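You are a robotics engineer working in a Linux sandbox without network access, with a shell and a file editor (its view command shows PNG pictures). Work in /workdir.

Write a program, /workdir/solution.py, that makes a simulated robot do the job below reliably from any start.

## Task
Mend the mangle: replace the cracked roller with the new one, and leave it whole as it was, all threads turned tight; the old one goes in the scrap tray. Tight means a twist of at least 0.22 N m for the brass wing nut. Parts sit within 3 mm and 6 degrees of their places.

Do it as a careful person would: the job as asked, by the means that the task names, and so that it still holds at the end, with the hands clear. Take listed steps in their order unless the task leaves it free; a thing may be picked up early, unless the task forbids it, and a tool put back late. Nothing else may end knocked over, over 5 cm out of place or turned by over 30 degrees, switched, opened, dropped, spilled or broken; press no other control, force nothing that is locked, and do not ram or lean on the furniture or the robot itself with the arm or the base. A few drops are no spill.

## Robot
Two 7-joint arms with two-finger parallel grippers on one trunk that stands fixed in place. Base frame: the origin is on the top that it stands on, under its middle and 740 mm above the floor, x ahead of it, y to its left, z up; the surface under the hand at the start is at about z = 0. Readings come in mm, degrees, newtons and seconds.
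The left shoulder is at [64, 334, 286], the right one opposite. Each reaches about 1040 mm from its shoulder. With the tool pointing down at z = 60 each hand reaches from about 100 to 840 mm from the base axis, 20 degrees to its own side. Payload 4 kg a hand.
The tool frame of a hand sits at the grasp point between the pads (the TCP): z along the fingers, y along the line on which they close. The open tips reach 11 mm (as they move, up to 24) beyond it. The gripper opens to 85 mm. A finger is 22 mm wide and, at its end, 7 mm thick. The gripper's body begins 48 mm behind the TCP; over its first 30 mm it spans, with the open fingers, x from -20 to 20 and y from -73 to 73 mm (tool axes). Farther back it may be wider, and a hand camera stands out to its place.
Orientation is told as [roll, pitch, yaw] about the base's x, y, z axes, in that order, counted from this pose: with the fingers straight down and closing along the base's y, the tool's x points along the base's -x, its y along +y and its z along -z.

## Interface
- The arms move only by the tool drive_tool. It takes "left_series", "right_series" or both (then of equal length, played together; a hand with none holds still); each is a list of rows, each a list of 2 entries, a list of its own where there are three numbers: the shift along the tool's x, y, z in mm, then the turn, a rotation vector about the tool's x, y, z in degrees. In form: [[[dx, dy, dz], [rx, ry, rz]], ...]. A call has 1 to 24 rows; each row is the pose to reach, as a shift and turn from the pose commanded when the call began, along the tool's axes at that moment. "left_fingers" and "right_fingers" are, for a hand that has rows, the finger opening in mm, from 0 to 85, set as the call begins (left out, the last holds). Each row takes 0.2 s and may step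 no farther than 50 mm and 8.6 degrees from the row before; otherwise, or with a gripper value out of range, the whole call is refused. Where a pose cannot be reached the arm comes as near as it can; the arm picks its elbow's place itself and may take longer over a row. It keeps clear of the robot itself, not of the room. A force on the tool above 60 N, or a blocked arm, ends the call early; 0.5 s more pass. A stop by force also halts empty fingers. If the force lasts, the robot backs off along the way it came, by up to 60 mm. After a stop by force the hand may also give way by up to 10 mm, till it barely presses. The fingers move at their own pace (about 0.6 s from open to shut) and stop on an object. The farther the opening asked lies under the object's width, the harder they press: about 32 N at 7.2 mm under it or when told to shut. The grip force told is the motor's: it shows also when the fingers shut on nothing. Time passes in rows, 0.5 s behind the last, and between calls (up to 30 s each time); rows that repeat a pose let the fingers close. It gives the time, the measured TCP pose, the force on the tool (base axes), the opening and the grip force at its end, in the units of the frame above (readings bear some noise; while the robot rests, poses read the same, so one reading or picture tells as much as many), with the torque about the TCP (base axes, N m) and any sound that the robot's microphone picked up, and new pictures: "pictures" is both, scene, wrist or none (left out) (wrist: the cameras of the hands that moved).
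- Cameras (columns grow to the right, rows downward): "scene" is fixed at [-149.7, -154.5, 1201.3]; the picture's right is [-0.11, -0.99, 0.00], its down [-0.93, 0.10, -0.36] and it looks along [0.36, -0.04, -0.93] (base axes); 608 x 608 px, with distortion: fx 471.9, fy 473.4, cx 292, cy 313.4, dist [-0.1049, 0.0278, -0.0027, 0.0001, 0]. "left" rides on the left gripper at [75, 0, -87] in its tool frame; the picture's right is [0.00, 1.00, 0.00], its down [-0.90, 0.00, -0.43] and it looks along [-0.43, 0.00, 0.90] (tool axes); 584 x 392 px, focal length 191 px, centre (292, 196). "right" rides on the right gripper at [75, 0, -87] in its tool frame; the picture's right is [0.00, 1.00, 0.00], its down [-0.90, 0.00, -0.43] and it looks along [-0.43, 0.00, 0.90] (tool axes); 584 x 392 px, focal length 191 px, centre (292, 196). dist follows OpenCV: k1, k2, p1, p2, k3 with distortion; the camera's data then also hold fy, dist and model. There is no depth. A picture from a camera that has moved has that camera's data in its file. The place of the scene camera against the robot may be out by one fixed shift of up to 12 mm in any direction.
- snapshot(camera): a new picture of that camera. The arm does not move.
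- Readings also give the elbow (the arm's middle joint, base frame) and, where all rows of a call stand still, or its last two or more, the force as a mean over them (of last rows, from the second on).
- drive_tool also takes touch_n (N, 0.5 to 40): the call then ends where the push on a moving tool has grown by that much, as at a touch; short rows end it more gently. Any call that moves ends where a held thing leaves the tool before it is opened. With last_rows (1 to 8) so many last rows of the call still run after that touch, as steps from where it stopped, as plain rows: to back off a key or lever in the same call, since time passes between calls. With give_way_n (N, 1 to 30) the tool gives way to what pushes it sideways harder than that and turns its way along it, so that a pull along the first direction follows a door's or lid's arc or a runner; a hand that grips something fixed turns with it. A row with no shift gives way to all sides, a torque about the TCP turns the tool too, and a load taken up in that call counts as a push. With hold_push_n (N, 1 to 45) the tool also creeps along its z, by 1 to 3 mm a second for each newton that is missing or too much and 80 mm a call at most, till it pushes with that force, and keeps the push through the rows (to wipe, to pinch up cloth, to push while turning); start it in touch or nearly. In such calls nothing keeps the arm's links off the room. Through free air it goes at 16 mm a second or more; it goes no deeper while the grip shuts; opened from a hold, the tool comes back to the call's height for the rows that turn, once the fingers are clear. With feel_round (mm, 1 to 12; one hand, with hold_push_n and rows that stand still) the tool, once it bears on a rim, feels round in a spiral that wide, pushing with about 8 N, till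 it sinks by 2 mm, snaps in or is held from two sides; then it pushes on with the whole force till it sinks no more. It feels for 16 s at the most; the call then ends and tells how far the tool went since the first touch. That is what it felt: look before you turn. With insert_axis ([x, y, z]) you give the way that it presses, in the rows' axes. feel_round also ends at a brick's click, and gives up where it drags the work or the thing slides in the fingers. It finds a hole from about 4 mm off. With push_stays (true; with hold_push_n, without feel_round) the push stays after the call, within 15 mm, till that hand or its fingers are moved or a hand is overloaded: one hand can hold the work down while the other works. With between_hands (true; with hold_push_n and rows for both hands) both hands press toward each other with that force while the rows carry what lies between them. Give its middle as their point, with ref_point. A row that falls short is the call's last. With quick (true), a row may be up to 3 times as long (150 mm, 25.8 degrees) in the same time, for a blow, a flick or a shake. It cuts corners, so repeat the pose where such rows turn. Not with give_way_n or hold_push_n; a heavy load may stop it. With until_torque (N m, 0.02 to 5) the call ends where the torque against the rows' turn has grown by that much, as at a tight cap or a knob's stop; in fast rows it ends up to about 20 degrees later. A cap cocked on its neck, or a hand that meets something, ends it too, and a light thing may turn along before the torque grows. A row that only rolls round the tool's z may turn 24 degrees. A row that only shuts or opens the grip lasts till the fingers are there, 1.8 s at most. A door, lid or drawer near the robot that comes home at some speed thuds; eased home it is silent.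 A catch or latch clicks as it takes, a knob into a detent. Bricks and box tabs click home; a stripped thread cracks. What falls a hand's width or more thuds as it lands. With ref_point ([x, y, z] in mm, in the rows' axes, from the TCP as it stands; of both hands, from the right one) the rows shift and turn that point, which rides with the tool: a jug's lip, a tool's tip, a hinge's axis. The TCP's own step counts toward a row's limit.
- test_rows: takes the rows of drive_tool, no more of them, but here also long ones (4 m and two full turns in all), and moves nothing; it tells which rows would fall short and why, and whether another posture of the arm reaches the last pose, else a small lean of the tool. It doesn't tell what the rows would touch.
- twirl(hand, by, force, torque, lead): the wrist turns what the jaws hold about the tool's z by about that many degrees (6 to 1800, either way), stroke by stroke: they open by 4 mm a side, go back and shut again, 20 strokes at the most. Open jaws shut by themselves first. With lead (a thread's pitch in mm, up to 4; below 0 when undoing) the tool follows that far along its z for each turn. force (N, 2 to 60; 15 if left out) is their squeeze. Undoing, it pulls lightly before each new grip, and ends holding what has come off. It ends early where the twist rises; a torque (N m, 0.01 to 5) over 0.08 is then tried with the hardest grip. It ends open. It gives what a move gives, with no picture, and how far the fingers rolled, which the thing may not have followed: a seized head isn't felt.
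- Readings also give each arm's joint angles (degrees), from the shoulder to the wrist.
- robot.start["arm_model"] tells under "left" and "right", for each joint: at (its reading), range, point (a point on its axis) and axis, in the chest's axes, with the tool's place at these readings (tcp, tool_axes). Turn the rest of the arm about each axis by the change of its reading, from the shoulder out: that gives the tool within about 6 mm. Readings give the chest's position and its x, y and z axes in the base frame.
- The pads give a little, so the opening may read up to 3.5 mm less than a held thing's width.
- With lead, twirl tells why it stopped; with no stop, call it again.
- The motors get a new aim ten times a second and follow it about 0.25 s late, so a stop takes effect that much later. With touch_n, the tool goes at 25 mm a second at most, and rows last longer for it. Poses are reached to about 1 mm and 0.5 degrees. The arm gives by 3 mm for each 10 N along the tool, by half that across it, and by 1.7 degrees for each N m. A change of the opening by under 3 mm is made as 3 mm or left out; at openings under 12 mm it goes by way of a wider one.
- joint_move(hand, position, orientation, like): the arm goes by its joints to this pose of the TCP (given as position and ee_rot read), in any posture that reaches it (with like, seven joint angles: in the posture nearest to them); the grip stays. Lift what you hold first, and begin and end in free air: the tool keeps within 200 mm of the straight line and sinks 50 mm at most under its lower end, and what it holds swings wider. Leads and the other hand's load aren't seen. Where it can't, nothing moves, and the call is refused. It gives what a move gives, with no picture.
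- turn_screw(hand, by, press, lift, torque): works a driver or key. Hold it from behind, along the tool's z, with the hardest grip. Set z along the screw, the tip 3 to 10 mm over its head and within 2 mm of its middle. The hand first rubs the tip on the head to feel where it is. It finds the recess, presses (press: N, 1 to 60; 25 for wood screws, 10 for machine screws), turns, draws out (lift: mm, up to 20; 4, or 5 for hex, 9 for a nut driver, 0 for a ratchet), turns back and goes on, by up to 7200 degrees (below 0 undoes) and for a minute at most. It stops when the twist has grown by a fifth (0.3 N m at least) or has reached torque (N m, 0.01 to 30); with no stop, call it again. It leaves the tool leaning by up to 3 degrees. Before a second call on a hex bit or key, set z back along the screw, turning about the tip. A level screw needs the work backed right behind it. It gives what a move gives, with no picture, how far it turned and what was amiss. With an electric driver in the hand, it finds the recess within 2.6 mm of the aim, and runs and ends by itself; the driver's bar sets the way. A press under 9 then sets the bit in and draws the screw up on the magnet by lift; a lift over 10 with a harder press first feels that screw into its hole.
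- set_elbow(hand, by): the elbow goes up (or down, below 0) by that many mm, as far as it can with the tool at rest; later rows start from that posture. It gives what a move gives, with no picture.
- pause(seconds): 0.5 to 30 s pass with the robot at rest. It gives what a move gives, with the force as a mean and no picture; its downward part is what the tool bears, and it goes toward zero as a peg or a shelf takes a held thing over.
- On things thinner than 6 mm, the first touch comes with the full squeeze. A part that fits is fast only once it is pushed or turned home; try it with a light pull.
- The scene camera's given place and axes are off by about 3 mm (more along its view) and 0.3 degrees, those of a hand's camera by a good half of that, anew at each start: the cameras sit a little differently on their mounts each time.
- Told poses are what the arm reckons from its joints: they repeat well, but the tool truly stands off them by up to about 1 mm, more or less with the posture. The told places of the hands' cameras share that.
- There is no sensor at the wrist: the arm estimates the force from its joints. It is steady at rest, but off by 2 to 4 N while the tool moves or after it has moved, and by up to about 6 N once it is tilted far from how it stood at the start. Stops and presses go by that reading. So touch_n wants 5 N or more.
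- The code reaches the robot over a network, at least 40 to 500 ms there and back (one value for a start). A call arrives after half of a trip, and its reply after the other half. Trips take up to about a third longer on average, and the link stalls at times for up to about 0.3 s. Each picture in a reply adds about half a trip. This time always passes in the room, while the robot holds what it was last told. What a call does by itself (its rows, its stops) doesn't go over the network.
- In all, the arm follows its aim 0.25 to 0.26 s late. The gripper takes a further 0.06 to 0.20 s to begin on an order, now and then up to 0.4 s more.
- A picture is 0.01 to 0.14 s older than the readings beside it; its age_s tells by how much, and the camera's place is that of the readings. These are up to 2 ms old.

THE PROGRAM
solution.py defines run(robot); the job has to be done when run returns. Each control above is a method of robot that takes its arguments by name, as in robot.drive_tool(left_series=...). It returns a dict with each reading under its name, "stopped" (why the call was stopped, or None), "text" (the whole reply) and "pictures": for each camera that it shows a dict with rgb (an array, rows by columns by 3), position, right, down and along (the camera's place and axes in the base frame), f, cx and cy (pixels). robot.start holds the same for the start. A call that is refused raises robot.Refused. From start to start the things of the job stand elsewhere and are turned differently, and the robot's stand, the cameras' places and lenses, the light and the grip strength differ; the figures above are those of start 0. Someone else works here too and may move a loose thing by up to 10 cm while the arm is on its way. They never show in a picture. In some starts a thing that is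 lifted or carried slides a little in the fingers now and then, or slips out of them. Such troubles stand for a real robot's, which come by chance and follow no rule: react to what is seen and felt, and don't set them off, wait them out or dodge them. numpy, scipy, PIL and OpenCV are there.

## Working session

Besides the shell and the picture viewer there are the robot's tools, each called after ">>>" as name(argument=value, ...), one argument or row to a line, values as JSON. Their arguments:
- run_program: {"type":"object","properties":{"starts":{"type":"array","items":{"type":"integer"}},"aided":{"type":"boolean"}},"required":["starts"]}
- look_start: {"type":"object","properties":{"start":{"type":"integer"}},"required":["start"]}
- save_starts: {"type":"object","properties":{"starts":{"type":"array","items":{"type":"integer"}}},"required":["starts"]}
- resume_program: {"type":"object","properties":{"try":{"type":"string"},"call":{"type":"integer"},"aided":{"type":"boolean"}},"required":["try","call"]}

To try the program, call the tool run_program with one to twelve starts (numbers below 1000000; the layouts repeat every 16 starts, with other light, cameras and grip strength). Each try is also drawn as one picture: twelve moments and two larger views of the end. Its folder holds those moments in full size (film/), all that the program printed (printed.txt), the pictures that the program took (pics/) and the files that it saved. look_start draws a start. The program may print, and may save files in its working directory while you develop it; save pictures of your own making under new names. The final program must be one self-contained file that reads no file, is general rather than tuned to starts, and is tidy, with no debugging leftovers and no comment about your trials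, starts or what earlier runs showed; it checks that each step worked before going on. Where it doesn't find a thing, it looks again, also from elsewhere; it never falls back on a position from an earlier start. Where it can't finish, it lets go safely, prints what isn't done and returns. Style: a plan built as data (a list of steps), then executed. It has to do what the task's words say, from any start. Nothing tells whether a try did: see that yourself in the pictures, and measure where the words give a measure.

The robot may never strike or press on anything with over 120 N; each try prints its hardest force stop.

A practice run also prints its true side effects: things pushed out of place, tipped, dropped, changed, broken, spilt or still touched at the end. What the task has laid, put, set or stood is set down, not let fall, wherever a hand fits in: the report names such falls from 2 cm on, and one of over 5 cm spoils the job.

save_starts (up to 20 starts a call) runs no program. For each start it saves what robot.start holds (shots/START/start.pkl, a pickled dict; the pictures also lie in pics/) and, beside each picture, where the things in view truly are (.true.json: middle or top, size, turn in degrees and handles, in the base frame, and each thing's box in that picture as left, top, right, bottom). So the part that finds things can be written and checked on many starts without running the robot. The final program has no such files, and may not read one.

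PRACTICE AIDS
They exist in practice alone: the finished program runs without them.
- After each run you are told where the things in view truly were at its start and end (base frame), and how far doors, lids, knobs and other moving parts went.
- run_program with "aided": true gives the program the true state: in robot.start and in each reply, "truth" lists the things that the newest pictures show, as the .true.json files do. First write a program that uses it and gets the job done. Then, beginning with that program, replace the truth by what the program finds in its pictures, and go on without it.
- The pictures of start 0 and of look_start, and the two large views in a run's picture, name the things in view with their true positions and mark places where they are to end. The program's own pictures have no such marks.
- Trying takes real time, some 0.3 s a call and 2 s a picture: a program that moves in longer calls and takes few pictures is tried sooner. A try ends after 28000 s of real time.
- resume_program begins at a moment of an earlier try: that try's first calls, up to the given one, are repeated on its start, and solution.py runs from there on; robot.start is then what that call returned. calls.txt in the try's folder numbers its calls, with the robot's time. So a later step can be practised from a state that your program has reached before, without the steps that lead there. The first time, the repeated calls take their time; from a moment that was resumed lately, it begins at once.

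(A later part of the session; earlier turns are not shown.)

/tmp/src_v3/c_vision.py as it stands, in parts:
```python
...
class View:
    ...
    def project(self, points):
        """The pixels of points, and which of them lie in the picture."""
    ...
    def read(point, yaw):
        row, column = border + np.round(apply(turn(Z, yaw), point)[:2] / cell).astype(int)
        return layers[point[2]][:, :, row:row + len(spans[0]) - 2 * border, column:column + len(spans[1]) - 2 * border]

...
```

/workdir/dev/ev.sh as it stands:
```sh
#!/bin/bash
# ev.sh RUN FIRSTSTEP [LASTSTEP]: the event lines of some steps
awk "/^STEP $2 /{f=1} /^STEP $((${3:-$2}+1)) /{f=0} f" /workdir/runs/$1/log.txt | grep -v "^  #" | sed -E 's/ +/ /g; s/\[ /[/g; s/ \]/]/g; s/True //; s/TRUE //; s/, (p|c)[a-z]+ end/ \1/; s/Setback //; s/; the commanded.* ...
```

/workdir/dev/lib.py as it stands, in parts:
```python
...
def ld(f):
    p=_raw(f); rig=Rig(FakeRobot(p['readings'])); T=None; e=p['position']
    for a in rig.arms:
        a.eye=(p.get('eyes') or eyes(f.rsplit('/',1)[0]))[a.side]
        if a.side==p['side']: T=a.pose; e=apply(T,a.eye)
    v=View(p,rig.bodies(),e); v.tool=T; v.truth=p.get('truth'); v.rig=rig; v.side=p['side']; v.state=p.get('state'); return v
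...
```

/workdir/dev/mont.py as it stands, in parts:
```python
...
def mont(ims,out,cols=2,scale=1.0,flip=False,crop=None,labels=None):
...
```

>>> run_program(
  starts=[12,27,30,31,32,33,34,35,36,37,38,39],
  aided=false,
)

```text
start 12: the program ran to its end; ended at 1530 s after 789 calls; force stops 0; side effects: none; picture: runs/022_start12/film.png
truly, at the start (base frame, mm): new roller middle [196.0, -19.0, 28.0], turned -33.0 degrees; pressure bar middle [245.0, -300.0, 186.0], turned -90.0 degrees; bearing block middle [245.0, -169.0, 137.0], turned 90.0 degrees; coil spring middle [245.0, -159.0, 163.0], turned -90.0 degrees; bearing block middle [245.0, -430.0, 137.0], turned -90.0 degrees; coil spring middle [245.0, -441.0, 163.0], turned -90.0 degrees; brass wing nut middle [245.0, -159.0, 204.0], turned -90.0 degrees; brass wing nut middle [245.0, -441.0, 204.0], turned -90.0 degrees; cracked roller middle [245.0, -300.0, 126.0], turned -90.0 degrees; mangle scrap top [170.0, -660.0, 4.0], turned -90.0 degrees; mangle leaflet middle [481.0, 17.0, 133.0], turned -86.0 degrees; table mangle crank middle [245.0, -332.0, 74.0], turned to 0.0 degrees (shut 0.0, open 360.0); roller rest middle [218.0, 13.0, 6.0], turned -123.0 degrees
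truly, at the end (base frame, mm): new roller middle [246.0, -302.0, 126.0], turned -90.0 degrees; pressure bar middle [245.0, -300.0, 186.0], turned -90.0 degrees; bearing block middle [245.0, -170.0, 137.0], turned 90.0 degrees; coil spring middle [245.0, -158.0, 163.0], turned -51.0 degrees; bearing block middle [245.0, -431.0, 137.0], turned -90.0 degrees; coil spring middle [246.0, -440.0, 163.0], turned 9.0 degrees; brass wing nut middle [245.0, -159.0, 204.0], turned -161.0 degrees; brass wing nut middle [245.0, -441.0, 204.0], turned 19.0 degrees; cracked roller middle [171.0, -659.0, 26.0], turned 180.0 degrees; mangle scrap top [170.0, -660.0, 4.0], turned -90.0 degrees; table mangle crank middle [245.0, -332.0, 74.0], turned to 0.0 degrees (shut 0.0, open 360.0)
truly, parts that move: table mangle crank turns from 0 (shut) to 360 (open) degrees: 0 at the start, 0 to 0 on the way, 0 at the end
Trying again with the wing nut, plain end: stopped in row 10 (left hand): the held thing left the tool; the commanded pose is now the measured one
The mangle is mended.

start 27: the program ran to its end; ended at 1414 s after 765 calls; force stops 0; side effects: none; picture: runs/022_start27/film.png
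truly, at the start (base frame, mm): new roller middle [333.0, 287.0, 23.0], turned -93.0 degrees; pressure bar middle [245.0, 150.0, 186.0], turned -90.0 degrees; bearing block middle [245.0, 281.0, 137.0], turned 90.0 degrees; coil spring middle [245.0, 291.0, 163.0], turned -90.0 degrees; bearing block middle [245.0, 19.0, 137.0], turned -90.0 degrees; brass wing nut middle [245.0, 291.0, 204.0], turned -90.0 degrees; brass wing nut middle [245.0, 9.0, 204.0], turned -90.0 degrees; cracked roller middle [245.0, 150.0, 126.0], turned -90.0 degrees; mangle scrap top [170.0, -210.0, 4.0], turned -90.0 degrees; table mangle crank middle [245.0, 117.0, 74.0], turned to 0.0 degrees (shut 0.0, open 360.0); mangle leaflet middle [480.0, 493.0, 133.0], turned -92.0 degrees
truly, at the end (base frame, mm): new roller middle [245.0, 149.0, 126.0], turned -90.0 degrees; pressure bar middle [245.0, 149.0, 186.0], turned -90.0 degrees; bearing block middle [246.0, 280.0, 137.0], turned 90.0 degrees; coil spring middle [246.0, 291.0, 163.0], turned -89.0 degrees; bearing block middle [245.0, 19.0, 137.0], turned -90.0 degrees; coil spring middle [246.0, 9.0, 163.0], turned 6.0 degrees; brass wing nut middle [245.0, 291.0, 204.0], turned -87.0 degrees; brass wing nut middle [245.0, 9.0, 204.0], turned -20.0 degrees; cracked roller middle [170.0, -212.0, 26.0], turned 0.0 degrees; mangle scrap top [170.0, -210.0, 4.0], turned -90.0 degrees
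truly, parts that move: table mangle crank turns from 0 (shut) to 360 (open) degrees: 0 at the start, 0 to 0 on the way, 0 at the end
The mangle is mended.

start 30: the program ran to its end; ended at 826 s after 486 calls; force stops 0; side effects: none; picture: runs/022_start30/film.png
truly, at the start (base frame, mm): new roller middle [113.0, -147.0, 23.0], turned 87.0 degrees; pressure bar middle [245.0, -250.0, 186.0], turned -90.0 degrees; bearing block middle [245.0, -119.0, 137.0], turned 90.0 degrees; coil spring middle [245.0, -109.0, 163.0], turned -90.0 degrees; bearing block middle [245.0, -380.0, 137.0], turned -90.0 degrees; coil spring middle [245.0, -391.0, 163.0], turned -90.0 degrees; brass wing nut middle [245.0, -109.0, 204.0], turned -90.0 degrees; brass wing nut middle [245.0, -391.0, 204.0], turned -90.0 degrees; cracked roller middle [245.0, -250.0, 126.0], turned -90.0 degrees; mangle scrap top [170.0, -610.0, 4.0], turned -90.0 degrees; mangle leaflet middle [458.0, 113.0, 133.0], turned -95.0 degrees; table mangle crank middle [245.0, -282.0, 74.0], turned to 0.0 degrees (shut 0.0, open 360.0)
truly, at the end (base frame, mm): new roller middle [113.0, -147.0, 23.0], turned 87.0 degrees; pressure bar middle [251.0, -769.0, 8.0], turned 179.0 degrees; bearing block middle [411.0, -572.0, 11.0], turned -90.0 degrees; coil spring middle [430.0, -309.0, 15.0], turned -88.0 degrees; bearing block middle [596.0, -451.0, 11.0], turned -2.0 degrees; coil spring middle [453.0, -376.0, 15.0], turned 83.0 degrees; brass wing nut middle [430.0, -229.0, 11.0], turned -90.0 degrees; brass wing nut middle [390.0, -491.0, 11.0], turned -119.0 degrees; cracked roller middle [245.0, -250.0, 126.0], turned -90.0 degrees; mangle scrap top [170.0, -610.0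, 4.0], turned -90.0 degrees
truly, parts that move: table mangle crank turns from 0 (shut) to 360 (open) degrees: 0 at the start, 0 to 0 on the way, 0 at the end
Trying again with the block, crank end: stopped in row 5 (right hand): the held thing left the tool; the commanded pose is now the measured one
Stopped: the block, crank end is nowhere to be seen. Not done: take off the block, crank end; find the scrap tray; lay the cracked roller in the scrap tray; fit the new roller; refit the block, crank end; refit the block, plain end; refit the spring, crank end; refit the spring, plain end; refit the pressure bar; refit the wing nut, crank end; refit the wing nut, plain end; see that the cracked roller is still in the scrap tray; take the hands clear

start 31: the program ran to its end; ended at 1417 s after 820 calls; force stops 0; side effects: none; picture: runs/022_start31/film.png
truly, at the start (base frame, mm): new roller middle [255.0, 98.0, 28.0], turned -23.0 degrees; pressure bar middle [245.0, -200.0, 186.0], turned -90.0 degrees; bearing block middle [245.0, -69.0, 137.0], turned 90.0 degrees; coil spring middle [245.0, -59.0, 163.0], turned -90.0 degrees; bearing block middle [245.0, -330.0, 137.0], turned -90.0 degrees; brass wing nut middle [245.0, -59.0, 204.0], turned -90.0 degrees; brass wing nut middle [245.0, -341.0, 204.0], turned -90.0 degrees; cracked roller middle [245.0, -200.0, 126.0], turned -90.0 degrees; mangle scrap top [170.0, -560.0, 4.0], turned -90.0 degrees; table mangle crank middle [245.0, -232.0, 74.0], turned to 0.0 degrees (shut 0.0, open 360.0)
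truly, at the end (base frame, mm): new roller middle [245.0, -199.0, 126.0], turned 90.0 degrees; pressure bar middle [245.0, -200.0, 186.0], turned -90.0 degrees; bearing block middle [246.0, -69.0, 137.0], turned 90.0 degrees; bearing block middle [245.0, -331.0, 137.0], turned -90.0 degrees; coil spring middle [246.0, -341.0, 163.0], turned -110.0 degrees; brass wing nut middle [245.0, -59.0, 204.0], turned -28.0 degrees; brass wing nut middle [245.0, -341.0, 204.0], turned -120.0 degrees; cracked roller middle [169.0, -561.0, 26.0], turned -180.0 degrees; mangle scrap top [170.0, -560.0, 4.0], turned -90.0 degrees; scrap tray middle [170.0, -560.0, 14.0], turned -90.0 degrees
truly, parts that move: table mangle crank turns from 0 (shut) to 360 (open) degrees: 0 at the start, 0 to 0 on the way, 0 at the end
Trying again with the block, crank end: joint_move was refused: it found no way there; nothing moved
Trying again with the wing nut, crank end: it came to rest 2 mm too high
The mangle is mended.

start 32: the program ran to its end; ended at 1290 s after 764 calls; force stops 0; side effects: none; picture: runs/022_start32/film.png
truly, at the start (base frame, mm): new roller middle [237.0, -59.0, 23.0], turned -178.0 degrees; pressure bar middle [245.0, -250.0, 186.0], turned -90.0 degrees; bearing block middle [245.0, -119.0, 137.0], turned 90.0 degrees; bearing block middle [245.0, -380.0, 137.0], turned -90.0 degrees; brass wing nut middle [245.0, -109.0, 204.0], turned -90.0 degrees; brass wing nut middle [245.0, -391.0, 204.0], turned -90.0 degrees; cracked roller middle [245.0, -250.0, 126.0], turned -90.0 degrees; mangle scrap top [170.0, -610.0, 4.0], turned -90.0 degrees; mangle leaflet middle [476.0, 173.0, 133.0], turned -90.0 degrees; table mangle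 crank middle [245.0, -282.0, 74.0], turned to 0.0 degrees (shut 0.0, open 360.0)
truly, at the end (base frame, mm): new roller middle [246.0, -248.0, 126.0], turned 90.0 degrees; pressure bar middle [244.0, -249.0, 186.0], turned -90.0 degrees; bearing block middle [245.0, -119.0, 137.0], turned 89.0 degrees; bearing block middle [245.0, -381.0, 137.0], turned -90.0 degrees; brass wing nut middle [245.0, -109.0, 204.0], turned -35.0 degrees; brass wing nut middle [245.0, -391.0, 204.0], turned 31.0 degrees; cracked roller middle [171.0, -611.0, 26.0], turned 180.0 degrees; mangle scrap top [169.0, -610.0, 4.0], turned -90.0 degrees
truly, parts that move: table mangle crank turns from 0 (shut) to 360 (open) degrees: 0 at the start, 0 to 0 on the way, 0 at the end
The mangle is mended.

start 33: the program ran to its end; ended at 1330 s after 742 calls; force stops 0; side effects: none; picture: runs/022_start33/film.png
truly, at the start (base frame, mm): new roller middle [78.0, 104.0, 28.0], turned 7.0 degrees; pressure bar middle [195.0, -200.0, 186.0], turned -90.0 degrees; bearing block middle [195.0, -69.0, 137.0], turned 90.0 degrees; coil spring middle [195.0, -59.0, 163.0], turned -90.0 degrees; bearing block middle [195.0, -331.0, 137.0], turned -90.0 degrees; brass wing nut middle [195.0, -59.0, 204.0], turned -90.0 degrees; brass wing nut middle [195.0, -341.0, 204.0], turned -90.0 degrees; cracked roller middle [195.0, -200.0, 126.0], turned -90.0 degrees; mangle scrap top [120.0, -560.0, 4.0], turned -90.0 degrees; mangle leaflet middle [382.0, 183.0, 133.0], turned -93.0 degrees; table mangle crank middle [195.0, -233.0, 74.0], turned to 0.0 degrees (shut 0.0, open 360.0)
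truly, at the end (base frame, mm): new roller middle [194.0, -199.0, 126.0], turned 90.0 degrees; pressure bar middle [194.0, -200.0, 186.0], turned -90.0 degrees; bearing block middle [195.0, -69.0, 137.0], turned 90.0 degrees; coil spring middle [195.0, -58.0, 163.0], turned -93.0 degrees; bearing block middle [195.0, -331.0, 137.0], turned -90.0 degrees; coil spring middle [194.0, -341.0, 163.0], turned 23.0 degrees; brass wing nut middle [195.0, -59.0, 204.0], turned 121.0 degrees; brass wing nut middle [195.0, -341.0, 204.0], turned -90.0 degrees; cracked roller middle [120.0, -562.0, 26.0], turned 180.0 degrees; mangle scrap top [120.0, -560.0, 4.0], turned -90.0 degrees; mangle leaflet middle [382.0, 183.0, 133.0], turned -93.0 degrees; scrap tray middle [120.0, -560.0, 14.0], turned -90.0 degrees
truly, parts that move: table mangle crank turns from 0 (shut) to 360 (open) degrees: 0 at the start, 0 to 0 on the way, 0 at the end
Trying again with the wing nut, plain end: stopped in row 5 (left hand): the held thing left the tool; the commanded pose is now the measured one
Trying again with the wing nut, crank end: stopped in row 16 (right hand): the held thing left the tool; the commanded pose is now the measured one
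Trying again with the spring, crank end: stopped in row 10 (right hand): the held thing left the tool; the commanded pose is now the measured one
The mangle is mended.

start 34: the program ran to its end; ended at 1431 s after 768 calls; force stops 0; side effects: none; picture: runs/022_start34/film.png
truly, at the start (base frame, mm): new roller middle [81.0, 142.0, 23.0], turned -153.0 degrees; pressure bar middle [245.0, 150.0, 186.0], turned -90.0 degrees; bearing block middle [245.0, 281.0, 137.0], turned 90.0 degrees; coil spring middle [245.0, 291.0, 163.0], turned -90.0 degrees; bearing block middle [245.0, 20.0, 137.0], turned -90.0 degrees; coil spring middle [245.0, 9.0, 163.0], turned -90.0 degrees; brass wing nut middle [245.0, 291.0, 204.0], turned -90.0 degrees; brass wing nut middle [245.0, 9.0, 204.0], turned -90.0 degrees; cracked roller middle [245.0, 150.0, 126.0], turned -90.0 degrees; mangle scrap top [170.0, -210.0, 4.0], turned -90.0 degrees; mangle leaflet middle [492.0, 529.0, 133.0], turned -88.0 degrees; roller rest middle [205.0, 475.0, 6.0], turned -90.0 degrees; table mangle crank middle [245.0, 118.0, 74.0], turned to 0.0 degrees (shut 0.0, open 360.0)
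truly, at the end (base frame, mm): new roller middle [246.0, 150.0, 126.0], turned -90.0 degrees; pressure bar middle [245.0, 150.0, 186.0], turned -90.0 degrees; bearing block middle [245.0, 280.0, 137.0], turned 89.0 degrees; coil spring middle [246.0, 292.0, 163.0], turned -95.0 degrees; bearing block middle [246.0, 20.0, 137.0], turned -90.0 degrees; coil spring middle [245.0, 8.0, 163.0], turned 29.0 degrees; brass wing nut middle [245.0, 291.0, 204.0], turned -84.0 degrees; brass wing nut middle [245.0, 9.0, 204.0], turned -21.0 degrees; cracked roller middle [170.0, -209.0, 26.0], turned 0.0 degrees; mangle scrap top [170.0, -210.0, 4.0], turned -90.0 degrees
truly, parts that move: table mangle crank turns from 0 (shut) to 360 (open) degrees: 0 at the start, 0 to 0 on the way, 0 at the end
The mangle is mended.

start 35: the program ran to its end; ended at 1464 s after 663 calls; force stops 0; side effects: none; picture: runs/022_start35/film.png
truly, at the start (base frame, mm): new roller middle [184.0, -48.0, 28.0], turned -1.0 degrees; pressure bar middle [245.0, -300.0, 186.0], turned -90.0 degrees; bearing block middle [245.0, -169.0, 137.0], turned 90.0 degrees; coil spring middle [245.0, -159.0, 163.0], turned -90.0 degrees; bearing block middle [245.0, -431.0, 137.0], turned -90.0 degrees; brass wing nut middle [245.0, -159.0, 204.0], turned -90.0 degrees; brass wing nut middle [245.0, -441.0, 204.0], turned -90.0 degrees; cracked roller middle [245.0, -300.0, 126.0], turned -90.0 degrees; mangle scrap top [170.0, -660.0, 4.0], turned -90.0 degrees; mangle leaflet middle [449.0, 70.0, 133.0], turned -84.0 degrees; table mangle crank middle [245.0, -333.0, 74.0], turned to 0.0 degrees (shut 0.0, open 360.0)
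truly, at the end (base frame, mm): new roller middle [244.0, -300.0, 126.0], turned -90.0 degrees; pressure bar middle [250.0, -810.0, 8.0], turned 0.0 degrees; bearing block middle [189.0, 151.0, 11.0], turned 150.0 degrees; coil spring middle [450.0, -351.0, 15.0], turned -151.0 degrees; bearing block middle [244.0, -431.0, 142.0], turned -89.0 degrees; coil spring middle [409.0, -591.0, 15.0], turned -148.0 degrees; brass wing nut middle [430.0, -269.0, 11.0], turned 151.0 degrees; brass wing nut middle [455.0, -533.0, 11.0], turned 54.0 degrees; cracked roller middle [169.0, -659.0, 26.0], turned 180.0 degrees; mangle scrap top [170.0, -660.0, 4.0], turned -90.0 degrees; table mangle crank middle [245.0, -333.0, 74.0], turned to 0.0 degrees (shut 0.0, open 360.0)
truly, parts that move: table mangle crank turns from 0 (shut) to 360 (open) degrees: 0 at the start, 0 to 0 on the way, 0 at the end
Trying again with the block, crank end: stopped in row 5 (right hand): the held thing left the tool; the commanded pose is now the measured one
Trying again with the new roller: it cannot be set down from this grip
Trying again with the block, crank end: stopped in row 1 (right hand): the held thing left the tool; the commanded pose is now the measured one
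Stopped: the block, crank end could not be brought to its place. Not done: refit the block, crank end; refit the block, plain end; refit the spring, crank end; refit the spring, plain end; refit the pressure bar; refit the wing nut, crank end; refit the wing nut, plain end; see that the cracked roller is still in the scrap tray; take the hands clear

start 36: the program ran to its end; ended at 1322 s after 754 calls; force stops 0; side effects: none; picture: runs/022_start36/film.png
truly, at the start (base frame, mm): new roller middle [227.0, 64.0, 28.0], turned 19.0 degrees; pressure bar middle [245.0, -250.0, 186.0], turned -90.0 degrees; bearing block middle [245.0, -119.0, 137.0], turned 90.0 degrees; bearing block middle [245.0, -381.0, 137.0], turned -90.0 degrees; brass wing nut middle [245.0, -109.0, 204.0], turned -90.0 degrees; brass wing nut middle [245.0, -391.0, 204.0], turned -90.0 degrees; cracked roller middle [245.0, -250.0, 126.0], turned -90.0 degrees; mangle scrap top [170.0, -610.0, 4.0], turned -90.0 degrees; mangle leaflet middle [474.0, 50.0, 133.0], turned -93.0 degrees; table mangle crank middle [245.0, -283.0, 74.0], turned to 0.0 degrees (shut 0.0, open 360.0)
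truly, at the end (base frame, mm): new roller middle [244.0, -250.0, 126.0], turned 90.0 degrees; pressure bar middle [245.0, -249.0, 186.0], turned -90.0 degrees; bearing block middle [245.0, -120.0, 137.0], turned 90.0 degrees; bearing block middle [245.0, -381.0, 137.0], turned -90.0 degrees; brass wing nut middle [245.0, -109.0, 204.0], turned -32.0 degrees; brass wing nut middle [245.0, -391.0, 204.0], turned 33.0 degrees; cracked roller middle [170.0, -613.0, 26.0], turned 180.0 degrees; mangle scrap top [170.0, -610.0, 4.0], turned -90.0 degrees
truly, parts that move: table mangle crank turns from 0 (shut) to 360 (open) degrees: 0 at the start, 0 to 0 on the way, 0 at the end
The mangle is mended.

start 37: the program ran to its end; ended at 1470 s after 806 calls; force stops 0; side effects: none; picture: runs/022_start37/film.png
truly, at the start (base frame, mm): new roller middle [206.0, -15.0, 28.0], turned -30.0 degrees; pressure bar middle [195.0, -300.0, 186.0], turned -90.0 degrees; bearing block middle [195.0, -169.0, 137.0], turned 90.0 degrees; coil spring middle [195.0, -159.0, 163.0], turned -90.0 degrees; bearing block middle [195.0, -430.0, 137.0], turned -90.0 degrees; coil spring middle [195.0, -441.0, 163.0], turned -90.0 degrees; brass wing nut middle [195.0, -159.0, 204.0], turned -90.0 degrees; brass wing nut middle [195.0, -441.0, 204.0], turned -90.0 degrees; cracked roller middle [195.0, -300.0, 126.0], turned -90.0 degrees; mangle scrap top [120.0, -660.0, 4.0], turned -90.0 degrees; mangle leaflet middle [439.0, 70.0, 133.0], turned -89.0 degrees; table mangle crank middle [195.0, -332.0, 74.0], turned to 0.0 degrees (shut 0.0, open 360.0); roller rest middle [226.0, 19.0, 6.0], turned -120.0 degrees
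truly, at the end (base frame, mm): new roller middle [195.0, -300.0, 126.0], turned -90.0 degrees; pressure bar middle [195.0, -299.0, 186.0], turned -90.0 degrees; bearing block middle [194.0, -169.0, 137.0], turned 90.0 degrees; coil spring middle [195.0, -159.0, 163.0], turned -24.0 degrees; bearing block middle [196.0, -431.0, 137.0], turned -90.0 degrees; coil spring middle [195.0, -441.0, 163.0], turned -68.0 degrees; brass wing nut middle [195.0, -159.0, 204.0], turned -29.0 degrees; brass wing nut middle [195.0, -441.0, 204.0], turned 2.0 degrees; cracked roller middle [121.0, -659.0, 26.0], turned 180.0 degrees; mangle scrap top [120.0, -660.0, 4.0], turned -90.0 degrees; table mangle crank middle [195.0, -332.0, 74.0], turned to 0.0 degrees (shut 0.0, open 360.0)
truly, parts that move: table mangle crank turns from 0 (shut) to 360 (open) degrees: 0 at the start, 0 to 0 on the way, 0 at the end
Trying again with the block, crank end: the fingers shut to 0 mm, not 32 mm
The mangle is mended.

start 38: the program ran to its end; ended at 1336 s after 765 calls; force stops 0; side effects: none; picture: runs/022_start38/film.png
truly, at the start (base frame, mm): new roller middle [226.0, -55.0, 23.0], turned 178.0 degrees; pressure bar middle [245.0, -250.0, 186.0], turned -90.0 degrees; bearing block middle [245.0, -119.0, 137.0], turned 90.0 degrees; coil spring middle [245.0, -109.0, 163.0], turned -90.0 degrees; bearing block middle [245.0, -381.0, 137.0], turned -90.0 degrees; coil spring middle [245.0, -391.0, 163.0], turned -90.0 degrees; brass wing nut middle [245.0, -109.0, 204.0], turned -90.0 degrees; brass wing nut middle [245.0, -391.0, 204.0], turned -90.0 degrees; cracked roller middle [245.0, -250.0, 126.0], turned -90.0 degrees; mangle scrap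 top [170.0, -610.0, 4.0], turned -90.0 degrees; table mangle crank middle [245.0, -283.0, 74.0], turned to 0.0 degrees (shut 0.0, open 360.0); mangle leaflet middle [438.0, 220.0, 133.0], turned -90.0 degrees
truly, at the end (base frame, mm): new roller middle [244.0, -252.0, 126.0], turned 90.0 degrees; pressure bar middle [246.0, -249.0, 186.0], turned -90.0 degrees; bearing block middle [245.0, -119.0, 137.0], turned 90.0 degrees; coil spring middle [245.0, -108.0, 163.0], turned -90.0 degrees; bearing block middle [245.0, -381.0, 137.0], turned -90.0 degrees; coil spring middle [245.0, -390.0, 163.0], turned -157.0 degrees; brass wing nut middle [245.0, -109.0, 204.0], turned -78.0 degrees; brass wing nut middle [245.0, -391.0, 204.0], turned 27.0 degrees; cracked roller middle [171.0, -612.0, 26.0], turned -180.0 degrees; mangle scrap top [170.0, -610.0, 4.0], turned -90.0 degrees; mangle leaflet middle [438.0, 220.0, 133.0], turned -90.0 degrees
truly, parts that move: table mangle crank turns from 0 (shut) to 360 (open) degrees: 0 at the start, 0 to 0 on the way, 0 at the end
The mangle is mended.

start 39: the program ran to its end; ended at 1432 s after 780 calls; force stops 0; side effects: none; picture: runs/022_start39/film.png
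truly, at the start (base frame, mm): new roller middle [93.0, 110.0, 28.0], turned 4.0 degrees; pressure bar middle [195.0, -200.0, 186.0], turned -90.0 degrees; bearing block middle [195.0, -69.0, 137.0], turned 90.0 degrees; coil spring middle [195.0, -59.0, 163.0], turned -90.0 degrees; bearing block middle [195.0, -331.0, 137.0], turned -90.0 degrees; coil spring middle [195.0, -341.0, 163.0], turned -90.0 degrees; brass wing nut middle [195.0, -59.0, 204.0], turned -90.0 degrees; brass wing nut middle [195.0, -341.0, 204.0], turned -90.0 degrees; cracked roller middle [195.0, -200.0, 126.0], turned -90.0 degrees; mangle scrap top [120.0, -560.0, 4.0], turned -90.0 degrees; mangle leaflet middle [361.0, 242.0, 133.0], turned -87.0 degrees; table mangle crank middle [195.0, -233.0, 74.0], turned to 0.0 degrees (shut 0.0, open 360.0)
truly, at the end (base frame, mm): new roller middle [195.0, -199.0, 126.0], turned 90.0 degrees; pressure bar middle [195.0, -200.0, 186.0], turned -90.0 degrees; bearing block middle [195.0, -69.0, 137.0], turned 90.0 degrees; coil spring middle [195.0, -58.0, 163.0], turned -90.0 degrees; bearing block middle [195.0, -330.0, 137.0], turned -90.0 degrees; brass wing nut middle [195.0, -59.0, 204.0], turned 107.0 degrees; brass wing nut middle [195.0, -341.0, 204.0], turned -85.0 degrees; cracked roller middle [122.0, -563.0, 26.0], turned 180.0 degrees; mangle scrap top [120.0, -560.0, 4.0], turned -90.0 degrees; mangle leaflet middle [361.0, 242.0, 133.0], turned -87.0 degrees; scrap tray middle [120.0, -560.0, 14.0], turned -90.0 degrees
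truly, parts that move: table mangle crank turns from 0 (shut) to 360 (open) degrees: 0 at the start, 0 to 0 on the way, 0 at the end
Trying again with the block, crank end: stopped in row 12 (right hand): the held thing left the tool; the commanded pose is now the measured one
The mangle is mended.
```

```bash
cd /workdir; bash dev/ev.sh 022_start35 9; bash dev/ev.sh 022_start35 12 13 | head -42; echo; bash dev/ev.sh 022_start30 9
```

```text
STEP 9 take off the block c #340 t723.3 cpu47
ID block c q0.48 max0.55 n12 [245.2 -441.6 126.] yaw -90.2 tilt 0.0 
TAKE block c right w32 [245.2 -432.6 160.6] polar [211.8 -29. 160.6 -61.2 0. -0.] #350
PUT block c Aside #357
!! put: stopped in row 5 (right hand): the held thing left the tool
ID block c q0.0 max0.66 n7 [405.8 -529. 17.1] yaw 84.0 tilt 94.0 
STEP 12 fit the new roller #401 t844.6 cpu58
ID new roller q0.56 max0.56 n4 [185.6 -48. 27.5] yaw -0.8 tilt 0.0 
TAKE new roller left w45 [177.6 -47.9 39.] polar [395.9 -72.7 39. 71.9 0. -0.] #411
PUT new roller Seat #418
!! put: it cannot be set down from this grip
PUT new roller Aside #418
HOLD q0.33 slid0.35 d[0.4 0.1 1.] r[0. 0. 0.] 
LOWER new roller high 0.5 off [0. -0.3]
ID new roller q0.52 max0.52 n4 [10.9 -189.2 22.5] yaw -119.6 tilt 0.0 
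TAKE new roller right w45 [22.2 -164.5 33.6] polar [252.2 105.2 33.6 -45.9 -1.3 15.5] #439
PUT new roller Seat #454
HOLD q0.33 slid0.34 d[-1.4 1. -1.5] r[0. -0. -0.8] 
LOWER new roller high 3.4 off [0.5 0.2]
ID new roller q0.54 max0.54 n4 [244. -300. 125.5] yaw -90.1 tilt 0.0 
STEP 13 refit the block c #472 t1003.5 cpu68
ID block c q0.37 max0.49 n7 [380.2 -548.3 16.] yaw -96.3 tilt 90.0 
TAKE block c right w22 [392.3 -538.5 33.7] polar [392.4 -32.1 33.7 -64.1 0. -0.] #478
PUT block c Aside #483
HOLD q0.62 slid0.68 d[-2.4 -0.1 0.9] r[0. 0. 0.2] 
LOWER block c high -1.4 off [-0.4 0.2]
ID block c q0.52 max0.56 n12 [520.4 -437.9 16.] yaw 90.9 tilt 90.0 
TAKE block c right w49 [500.1 -449. 27.3] polar [270.8 -26.9 27.3 -152.2 18.7 -35.4] #501
PUT block c Aside #509
HOLD q0.54 slid0.56 d[-1.9 0.1 0.8] r[-0. -0. -0.3] 
LOWER block c high -0.8 off [0.3 -0.2]
ID block c q0.39 max0.56 n12 [420.5 -425.6 20.2] yaw 150.0 tilt 173.7 
TAKE block c right w49 [423.3 -442. 23.6] polar [410. -51.8 23.6 -69.5 45.7 20.5] #529
PUT block c Aside #538
HOLD q0.52 slid0.6 d[3. 0.8 4.1] r[0. 0. 0.2] 
LOWER block c high 4.5 off [0.1 -0.1]
ID block c q0.54 max0.54 n7 [23.1 -860.2 16.] yaw 91.0 tilt 90.0 
TAKE block c right w49 [2.8 -871.3 27.3] polar [602. -115.1 27.3 -63.8 35.9 17.6] #556
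PUT block c Aside #561
!! put: stopped in row 1 (right hand): the held thing left the tool
ID block c q0.03 max0.67 n7 [-5.7 -862.5 16.] yaw 105.3 tilt 90.0 
TAKE block c right w49 [16.9 -867.5 27.3] polar [507.5 -73. 27.3 88.3 -40. 1.2] #572
PUT block c Aside #581
HOLD q0.62 slid0.66 d[-1.3 -0. 3.3] r[-0. 0. -0.3] 
LOWER block c high -1.7 off [-0.6 0.4]
ID block c q0.56 max0.57 n12 [440.1 -424.7 0.] yaw 150.8 tilt 0.0 
TAKE block c right w32 [448. -429.1 34.6] polar [400.5 -14.3 34.6 -14.9 0. -0.] #599
PUT block c Seat #604

STEP 9 take off the block c #345 t609.9 cpu47
ID block c q0.61 max0.61 n1 [244.8 -390. 126.] yaw -89.7 tilt 0.0 
TAKE block c right w32 [244.8 -381. 160.6] polar [191.7 -15.4 160.6 -74.3 0. -0.] #351
PUT block c Aside #356
!! put: stopped in row 5 (right hand): the held thing left the tool
ID block c False q0.0 max0.1 n7 [390.6 -447. 0.] yaw -89.8 tilt 0.0 
ID block c False q0.0 max0.0 n2 [390.6 -447. 0.] yaw -89.8 tilt 0.0 
ID block c False q0.27 max0.27 n12 [390.6 -447. 0.] yaw -89.8 tilt 0.0 
ID block c False q0.16 max0.16 n12 [390.6 -447. 0.] yaw -89.8 tilt 0.0 
ID block c False q0.28 max0.28 n12 [390.6 -447. 0.] yaw -89.8 tilt 0.0 
ID block c False q0.04 max0.12 n12 [390.6 -447. 0.] yaw -89.8 tilt 0.0 
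!! locate: Lost the block c is nowhere to be seen
```

```bash
cd /workdir && bash dev/ev.sh 022_start35 13 | tail -n +30; cat src/c_vision.py
```

```text
STUDS [0. 0.]
LOWER block c high 36.1 off [0.1 0.]
LOWER block c high 4.2 off [0.4 -1.9]
ID block c q0.61 max0.61 n1 [245.7 -442.2 131.3] yaw -90.1 tilt 0.0 
TAKE block c right w32 [245.8 -433.2 165.9] polar [212.6 -29.1 165.9 -61. 0. -0.] #624
PUT block c Seat #631
HOLD q0.57 slid0.64 d[-0.6 -0.2 -0.3] r[-0. 0. -0.1] 
STUDS [-0.3 0.5]
LOWER block c high 5.8 off [0.5 0.3]
ID block c q0.55 max0.55 n12 [248.3 -439.9 130.] yaw -89.7 tilt 8.0 
TAKE block c right w32 [244.7 -432. 165.2] polar [183.7 -33.7 165.2 -56.5 3.3 -4.9] #646
PUT block c Seat #651
HOLD q0.56 slid0.57 d[-0.4 -0.2 -0.2] r[-0. 0. 0.6] 
STUDS [-0. 0.9]
LOWER block c high 6.0 off [0.6 -0.3]
# ---------------------------------------------------------------- pictures

class View:
    """One picture, its camera, and the parts of the robot that may hide things in it."""

    def __init__(self, picture, robot_bodies, eye):
        self.rgb = np.asarray(picture["rgb"], np.uint8)
        self.axes = np.array([picture["right"], picture["down"], picture["along"]], float)
        self.eye = np.asarray(eye, float)
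        self.focal = np.array([picture["f"], picture.get("fy") or picture["f"]], float)
        self.middle = np.array([picture["cx"], picture["cy"]], float) - 0.5
        self.distortion = picture.get("dist")
        self.robot_bodies = robot_bodies
        self.masks = {}

    def project(self, points):
        """The pixels of points, and which of them lie in the picture."""
        local = (points - self.eye) @ self.axes.T
        flat = local[..., :2] / np.maximum(local[..., 2:], 1.0)
        inside = local[..., 2] > 10
        if self.distortion is not None:
            k1, k2, p1, p2, k3 = self.distortion
            r2 = (flat ** 2).sum(-1, keepdims=True)
            inside &= r2[..., 0] < 1.3
            flat = (flat * (1 + r2 * (k1 + r2 * (k2 + r2 * k3))) + [p2, p1] * (r2 + 2 * flat ** 2)
                    + [p1, p2] * (2 * flat.prod(-1, keepdims=True)))
        pixels = flat * self.focal + self.middle
        size = np.array(self.rgb.shape[1::-1])
        return pixels, inside & ((pixels > 2) & (pixels < size - 3)).all(-1)

    def sees(self, points, bodies):
        """Which points lie in the picture and are hidden neither by the bodies nor by the robot."""
        rays = points - self.eye
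        return self.project(points)[1] & (first_hit(bodies + self.robot_bodies, self.eye, unit(rays)) > norm(rays))

    def smooth(self):
        return cv2.GaussianBlur(self.rgb.astype(np.float32), (0, 0), 0.6)

    def tones(self):
        """The logarithm of the colours, counted from the grey of the bench."""
        tones = np.log(self.smooth + 14)
        greys = tones[:len(tones) * 2 // 3:4, ::4].reshape(-1, 3)
        greys = greys[np.argsort(np.ptp(greys, axis=1) + 3 * (greys[:, 1] < 4.1))[:len(greys) // 2]]
        paler = greys[np.ptp(greys, axis=1) < np.ptp(greys[0]) + 0.35]
        return tones - np.median(paler, axis=0)

    def mask(self, colour):
        """For each pixel, how much it looks like that colour: 0 is not at all, 1 is plainly."""
        if colour not in self.masks:
            self.masks[colour] = COLOURS[colour](*cv2.split(self.tones)).astype(np.float32)
        return self.masks[colour]

    def shows(self, colour, points):
        return sample(self.mask(colour), self.project(points)[0])

    def glares(self, points):
        return sample(self.smooth, self.project(points)[0])[:, 1] > 250


def plain(tone):
    return ramp(cv2.morphologyEx(cv2.blur(tone, (3, 3)), cv2.MORPH_GRADIENT, np.ones((5, 5), np.uint8)), 0.22, 0.14)


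def printed(tone):
    """Where pale paper bears many fine dark marks."""
    paper = cv2.morphologyEx(tone, cv2.MORPH_CLOSE, np.ones((11, 11), np.uint8))
    ink = ramp(paper - tone, 0.08, 0.2) * ramp(paper, -0.05, 0.1)
    return ramp(cv2.blur(ink, (21, 21)), 0.06, 0.22)


COLOURS = {
    "yellow": lambda r, g, b: ramp(g - b, 0.15, 0.4) * ramp(r - g, -0.1, 0.02) * ramp(r - g, 0.75, 0.6),
    "green": lambda r, g, b: ramp(g - r, 0.12, 0.35) * ramp(g - b, 0.0, 0.15),
    "red": lambda r, g, b: ramp(r - g, 0.35, 0.6) * ramp((g - b) - 0.3 * (r - g), 0.12, 0.02),
    "black": lambda r, g, b: ramp(np.maximum(r, g), -0.3, -0.7) * ramp(g - r, 0.3, 0.15) * ramp(r - b, 0.45, 0.25),
    "white": lambda r, g, b: 2.5 * np.maximum((r + g + b) / 3 + 0.2, 0) * ramp(abs(r - b), 0.35, 0.22),
    "printed": lambda r, g, b: printed(b),
    "gaudy": lambda r, g, b: ramp(abs(r - g) + abs(g - b), 0.25, 0.4),
    "bench": lambda r, g, b: ramp(abs(r - g) + abs(g - b), 0.25, 0.15) * ramp(abs(r + 0.2), 0.8, 0.65) * plain(g),
}


def sample(image, pixels):
    flat = pixels.reshape(-1, 1, 2).astype(np.float32)
    values = [cv2.remap(image, flat[i:i + 30000], None, cv2.INTER_LINEAR, borderMode=cv2.BORDER_REPLICATE)
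              for i in range(0, len(flat), 30000)]
    return np.concatenate(values or [[]]).reshape(pixels.shape[:-1] + image.shape[2:])


# ---------------------------------------------------------------- fitting a model to pictures

Fit = namedtuple("Fit", "pose support")
ACROSS, UNTURNED, SLIDING, LEVEL, FREE = [0, 1], [0, 1, 2], [0, 1, 5], [0, 1, 2, 5], [0, 1, 2, 3, 4, 5]
BETWEEN_PADS = [0, 2, 4]


def visible_edges(view, bodies, others):
    """The bodies' edge points in sight: place, pixel, outward direction there, and whether on the outline."""
    found = []
    for shape, pose, _ in bodies:
        points, along, first, second = shape.edges @ pose[:3, :3].T
        points = points + pose[:3, 3]
        to_eye = unit(view.eye - points)
        facing = np.array([(first * to_eye).sum(1), (second * to_eye).sum(1)])
        bend = (first * second).sum(1)
        outline = (facing.min(0) <= 0) & (facing.max(0) > 0)
        crease = (facing.min(0) > 0.12) & ((bend < 0.75) | (bend > 0.9999))
        found.append(np.column_stack([points, along, unit(first + second), outline])[outline | crease])
    found = np.vstack(found)
    found = found[view.sees(found[:, :3] + 0.4 * found[:, 6:9], bodies + others)]
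    points, along, outward = found[:, :3], found[:, 3:6], found[:, 6:9]
    pixels, ahead, outside = view.project(np.stack([points, points + along, points + outward]))[0]
    normals = unit((ahead - pixels)[:, ::-1] * [1, -1])
    normals *= np.where(((outside - pixels) * normals).sum(1) < 0, -1, 1)[:, None]
    return points, pixels, normals, found[:, 9] > 0


def contrast(change):
    """The size of a change of colour, in which hue counts for more than brightness."""
    brightness = change.mean(-1)
    return np.hypot(brightness, 1.5 * norm(change - brightness[..., None]))


def edge_peaks(view, pixels, normals, outline, colour, reach):
    """The four clearest edges on the line across each model edge: their offsets and strengths."""
    steps = np.arange(-reach - 2, reach + 2.01, 0.5)
    line = pixels[:, None] + steps[:, None] * normals[:, None]
    colours, tones = sample(view.smooth, line), sample(view.tones, line)
    slope = contrast(colours[:, 4:-2] - colours[:, 2:-4])
    before, here, after = slope[:, :-2], slope[:, 1:-1], slope[:, 2:]
    offsets = steps[4:-4] + 0.25 * (after - before) / np.maximum(2 * here - before - after, 1e-6)
    jump = contrast(tones[:, 6:-2] - tones[:, 2:-6]) ** 2
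    strength = np.where((here > before) & (here >= after), jump / (jump + 0.15 ** 2), 0)
    if colour:
        mask = sample(view.mask(colour), line)
        strength *= np.where(outline[:, None], 0.6 + 0.4 * np.clip(3 * (mask[:, :-8] - mask[:, 8:]), -1, 1), 0.8)
    best = np.argsort(-strength, axis=1)[:, :4]
    return np.take_along_axis(offsets, best, 1).clip(-99, 99), np.take_along_axis(strength, best, 1)


def fit(bodies, pose, views, others, free, doubt, axes=HERE):
    """Move bodies, given in the frame `pose`, till their edges lie on those in the pictures.

    `free` lists which of the three shifts and three turns along `axes` may change, and `doubt` is
    about how many mm the pose may be out. Support is the share of the edges that were found.
    """
    size = max(norm(apply(body.pose, body.shape.centre)) + body.shape.radius for body in bodies)
    colour = bodies[0].colour if len(bodies) == 1 else None
    basis = np.kron(np.diag([1, 1.5 / size]), axes[:3, :3])[:, free]
    moved, support = np.zeros(len(free)), 0.0
    for blur in (doubt, doubt / 2, doubt / 5, 0):
        placed = [Body(body.shape, pose @ body.pose) for body in bodies]
        rows = []
        for view in views:
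            points, pixels, normals, outline = visible_edges(view, placed, others)
            if len(points) < 8:
                continue
            pull = ((view.project(points + np.eye(3)[:, None] * 0.1)[0] - pixels) * normals).sum(2).T / 0.1
            width = np.clip(0.7 * blur * norm(pull), 0.7, 14)
            peaks = edge_peaks(view, pixels, normals, outline, colour, np.ceil(2 * width.max() + 1))
            slopes = np.hstack([pull, np.cross(points - pose[:3, 3], pull)])
            rows.append((slopes @ basis, width, *peaks))
        if not rows:
            return Fit(pose, 0.0)
        slopes, width, offsets, strength = map(np.concatenate, zip(*rows))
        step = np.zeros(len(free))
        for narrowing in (1, 1, 0.8, 0.65, 0.5, 0.5):
            spread = np.maximum(width * narrowing, 0.7)[:, None]
            match = strength * np.exp(-0.5 * ((offsets - (slopes @ step)[:, None]) / spread) ** 2)
            weights = match * strength / (match.sum(1, keepdims=True) + 0.3) / spread ** 2
            caution = 3 / doubt ** 2
            step = np.linalg.solve(slopes.T * weights.sum(1) @ slopes + caution * np.eye(len(free)),
                                   slopes.T @ (weights * offsets).sum(1) - caution * moved)
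        moved += step
        motion = basis @ step
        pose = shift(motion[:3]) @ turned_in_place(pose, turn(np.degrees(motion[3:])))
        support = match.max(1).sum() / (len(match) + 10)
    return Fit(pose, support)


# ---------------------------------------------------------------- searching pictures

def outline_probes(half_length, half_width, margin, height):
    """Pairs of points round a rectangle: one that lies inside a thing's outline, and one outside it."""
    pairs = []
    for u, v in itertools.product(np.linspace(-1, 1, 3 + half_length // 35), (-1, 0, 1)):
        if v or abs(u) == 1:
            inside = np.array([u * half_length, v * half_width, height])
            pairs.append([inside, inside + margin * np.array([int(u), v, 0])])
    return np.array(pairs)


def search(probes, colour, views, others, middle, reach, cell, yaws, count):
    """The level poses near `middle` where the probes best show that colour inside and not outside."""
    border = int(norm(probes[..., :2]).max() / cell) + 1
    spans = [np.arange(-int(half / cell) - border, int(half / cell) + border + 1) * cell for half in reach]
    plane = grid(*spans, [0.0])[:, :, 0] + middle
    alike = [body for body in others if body.colour == colour]
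    layers = {}
    for height in np.unique(probes[..., 2]):
        points, layer = (plane + height * Z).reshape(-1, 3), []
        for view in views:
            weight = np.zeros(len(points))
            shown = np.flatnonzero(view.project(points)[1])
            rays = points[shown] - view.eye
            counts = view.sees(points[shown], others) & np.isinf(first_hit(alike, view.eye, unit(rays)))
            weight[shown] = counts * np.minimum(2 * view.focal[0] / norm(rays), 1.5) * unit(rays)[:, 2] ** 2
            layer.append([view.shows(colour, points), weight])
        layers[height] = np.array(layer, np.float32).transpose(1, 0, 2).reshape(2, len(views), *plane.shape[:2])

    def read(point, yaw):
        row, column = border + np.round(apply(turn(Z, yaw), point)[:2] / cell).astype(int)
        return layers[point[2]][:, :, row:row + len(spans[0]) - 2 * border, column:column + len(spans[1]) - 2 * border]

    scores = []
    for yaw in yaws:
        agreed, asked = 0.0, 0.15 * len(probes)
        for inside, outside in probes:
            (inner, inner_weight), (outer, outer_weight) = read(inside, yaw), read(outside, yaw)
            weight = np.minimum(inner_weight, outer_weight)
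            agreed, asked = agreed + (weight * ramp(inner - outer, 0.1, 0.45)).sum(0), asked + weight.sum(0)
        scores.append(cv2.GaussianBlur(agreed / asked, (0, 0), 0.8))
    best, best_yaw = np.max(scores, 0), np.argmax(scores, 0)
    peaks = sorted(zip(*np.nonzero((best == ndimage.maximum_filter(best, 7)) & (best > 0.2))), key=lambda at: -best[at])
    return [(best[at], shift(plane[border:, border:][at]) @ turn(Z, yaws[best_yaw[at]])) for at in peaks[:count]]
```

```bash
cd /workdir && grep -n "PIC" runs/022_start35/log.txt | tail -12 | tr '\n' ' '; echo; grep -E "^  #(60[5-9]|61[0-6]|63[3-8]) " runs/022_start35/log.txt | cut -c1-220 | sed -E 's/ q\[[^]]*\]//'; awk '/^STEP 9 /{f=1} f' runs/022_start30/log.txt | grep -E "PIC|^ID" | cut -c1-50 | sed 's/picture<//' | tr -s ' ' | tr '\n' ';'
```

```text
667:  #569 PIC v074 right picture<look<inspect 670:  #572 PIC v075 right picture<look<inspect 687:  #586 PIC v076 right picture<look<put 699:  #596 PIC v077 right picture<look<inspect 702:  #599 PIC v078 right picture<look<inspect 714:  #608 PIC v079 right picture<look<put 731:  #621 PIC v080 right picture<look<inspect 734:  #624 PIC v081 right picture<look<inspect 746:  #633 PIC v082 right picture<look<put 759:  #643 PIC v083 right picture<look<inspect 762:  #646 PIC v084 right picture<look<inspect 772:  #653 PIC v085 right picture<look<put 
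  #605 drive r cross<travel<hover n8 t1336.8 p[448.6,-429.2,212.4] r[0.0,0.1,150.9] F[2.2,1.1,-2.6] Tz-0.09 w32.0 g26.3 ez643 
  #606 test right cross<travel<hover every row is in reach
  #607 drive r cross<travel<hover n16 t1342.3 p[245.9,-430.4,255.6] r[-0.1,-0.2,-90.1] F[-0.5,0.7,-1.9] Tz-0.04 w32.0 g25.6 ez556 
  #608 PIC v079 right picture<look<put
  #609 drive r cross<travel<hover n1 t1344.4 p[246.2,-430.5,256.9] r[-0.1,-0.1,-89.6] F[-0.7,0.7,-2.4] Tz-0.04 w32.0 g25.8 ez555 
  #610 drive r rise<lower<put n24 t1350.2 p[246.2,-431.3,229.4] r[-0.1,-0.1,-89.6] F[-0.2,0.4,-1.2] Tz0.04 w32.0 g25.7 ez549 
  #611 drive r rise<lower<put n1 t1351.3 p[246.0,-431.2,228.8] r[-0.1,-0.1,-89.6] F[1.3,1.7,-1.0] Tz0.07 w32.0 g25.5 ez549 
  #612 drive r rise<lower<put n13 t1354.1 p[245.8,-431.3,198.4] r[-0.2,-0.1,-89.6] F[0.9,0.6,-1.6] Tz-0.09 w32.0 g25.9 ez541 stopped in row 9 (right hand): the force on the tool changed by as mu
  #613 drive r feel_round<put<bring n3 t1364.9 p[246.0,-433.2,166.4] r[-0.3,0.5,-90.1] F[1.3,0.5,0.1] Tz-0.09 w32.0 g25.7 ez532 the right tool went since the first touch: [-0.1, -1.8, -0.3] | st
  #614 drive r rise<lower<put n20 t1366.8 p[246.1,-433.2,166.5] r[-0.3,0.5,-90.1] F[-0.1,-0.4,-0.8] Tz-0.09 w32.0 g25.3 ez532 stopped in row 4 (right hand): the force on the tool changed by as m
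  #615 drive r fingers<withdraw<put n1 t1368.3 p[246.1,-433.2,166.6] r[-0.3,0.5,-90.1] F[0.6,-0.4,2.1] Tz-0.1 w51.5 g0.0 ez532 
  #616 drive r rise<withdraw<put n3 t1369.9 p[245.8,-433.1,182.5] r[-0.3,0.5,-90.1] F[1.4,0.0,0.2] Tz-0.04 w51.5 g0.0 ez538 
  #633 PIC v082 right picture<look<put
  #634 drive r cross<travel<hover n1 t1403.3 p[245.8,-432.3,254.6] r[-0.1,-0.2,90.0] F[0.8,0.5,-3.3] Tz-0.03 w32.0 g25.9 ez691 
  #635 drive r rise<lower<put n24 t1409.1 p[245.1,-432.1,226.5] r[0.3,0.2,90.0] F[1.6,-0.2,0.3] Tz0.0 w32.0 g25.1 ez697 
  #636 drive r rise<lower<put n1 t1410.3 p[245.2,-432.1,226.2] r[0.3,0.2,90.0] F[1.8,0.1,-0.6] Tz-0.03 w32.0 g25.7 ez697 
  #637 drive r rise<lower<put n13 t1413.9 p[245.5,-432.1,168.5] r[-0.1,-0.1,90.1] F[1.0,-0.1,-1.3] Tz0.06 w32.0 g25.7 ez706 
  #638 drive r rise<lower<put n23 t1415.8 p[245.5,-431.9,166.1] r[-0.1,-0.1,90.1] F[0.4,-1.8,-1.2] Tz-0.04 w32.0 g25.5 ez706 stopped in row 5 (right hand): the force on the tool changed by as muc
 #348 PIC v044 right look<inspect; #351 PIC v045 right look<inspect;ID block, crank end True q0.61 max0.61 n1 [ 244.8 ; #363 PIC v046 right look<inspect; #366 PIC v047 right look<inspect;ID block, crank end False q0.0 max0.1 n7 [ 390.6 -; #369 PIC v048 right look<inspect; #372 PIC v049 right look<inspect; #375 PIC v050 right look<inspect; #378 PIC v051 right look<inspect; #384 PIC v052 left look<inspect; #387 PIC v053 left look<inspect;ID block, crank end False q0.0 max0.0 n2 [ 390.6 -; #395 PIC v054 right look<inspect; #398 PIC v055 right look<inspect;ID block, crank end False q0.27 max0.27 n12 [ 390.; #401 PIC v056 left look<look_around; #402 PIC v057 right look<look_around; #407 PIC v058 scene overview<look_around; #410 PIC v059 left look<look_around; #413 PIC v060 left look<look_around; #416 PIC v061 left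 look<look_around; #421 PIC v062 right look<look_around; #424 PIC v063 right look<look_around; #427 PIC v064 right look<look_around; #435 PIC v065 right look<inspect; #438 PIC v066 right look<inspect;ID block, crank end False q0.16 max0.16 n12 [ 390.; #441 PIC v067 right look<inspect; #444 PIC v068 right look<inspect;ID block, crank end False q0.28 max0.28 n12 [ 390.; #447 PIC v069 left look<look_around; #448 PIC v070 right look<look_around; #453 PIC v071 scene overview<look_around; #456 PIC v072 left look<look_around; #459 PIC v073 left look<look_around; #462 PIC v074 left look<look_around; #467 PIC v075 right look<look_around; #470 PIC v076 right look<look_around; #473 PIC v077 right look<look_around; #481 PIC v078 right look<inspect; #484 PIC v079 right look<inspect;ID block, crank end False q0.04 max0.12 n12 [ 390.;
```

```bash
cd /workdir && cat > /tmp/p1.py <<'EOF'
exec(open('/workdir/dev/lib.py').read())
def crop(f,P,r=60,s=3):
    v=ld(f); c=np.clip(v.project(np.array(P,float))[0].round().astype(int),r,np.array(v.rgb.shape[1::-1])-r)
    return cv2.resize(v.rgb[c[1]-r:c[1]+r,c[0]-r:c[0]+r],None,fx=s,fy=s,interpolation=cv2.INTER_CUBIC)
ims=[crop('022_start35/v077',(448,-429,11),50),crop('022_start35/v078',(448,-429,11),50),crop('022_start35/v080',(245,-431,140),50),crop('022_start35/v081',(245,-431,140),50)]
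ims+=[crop(f'022_start30/v{i:03d}',(596,-451,11),50) for i in (46,47,48,51)]
mont(ims,'/workdir/dev/m.png',4,1.0)
EOF
python /tmp/p1.py
```

```text
(no output)
```

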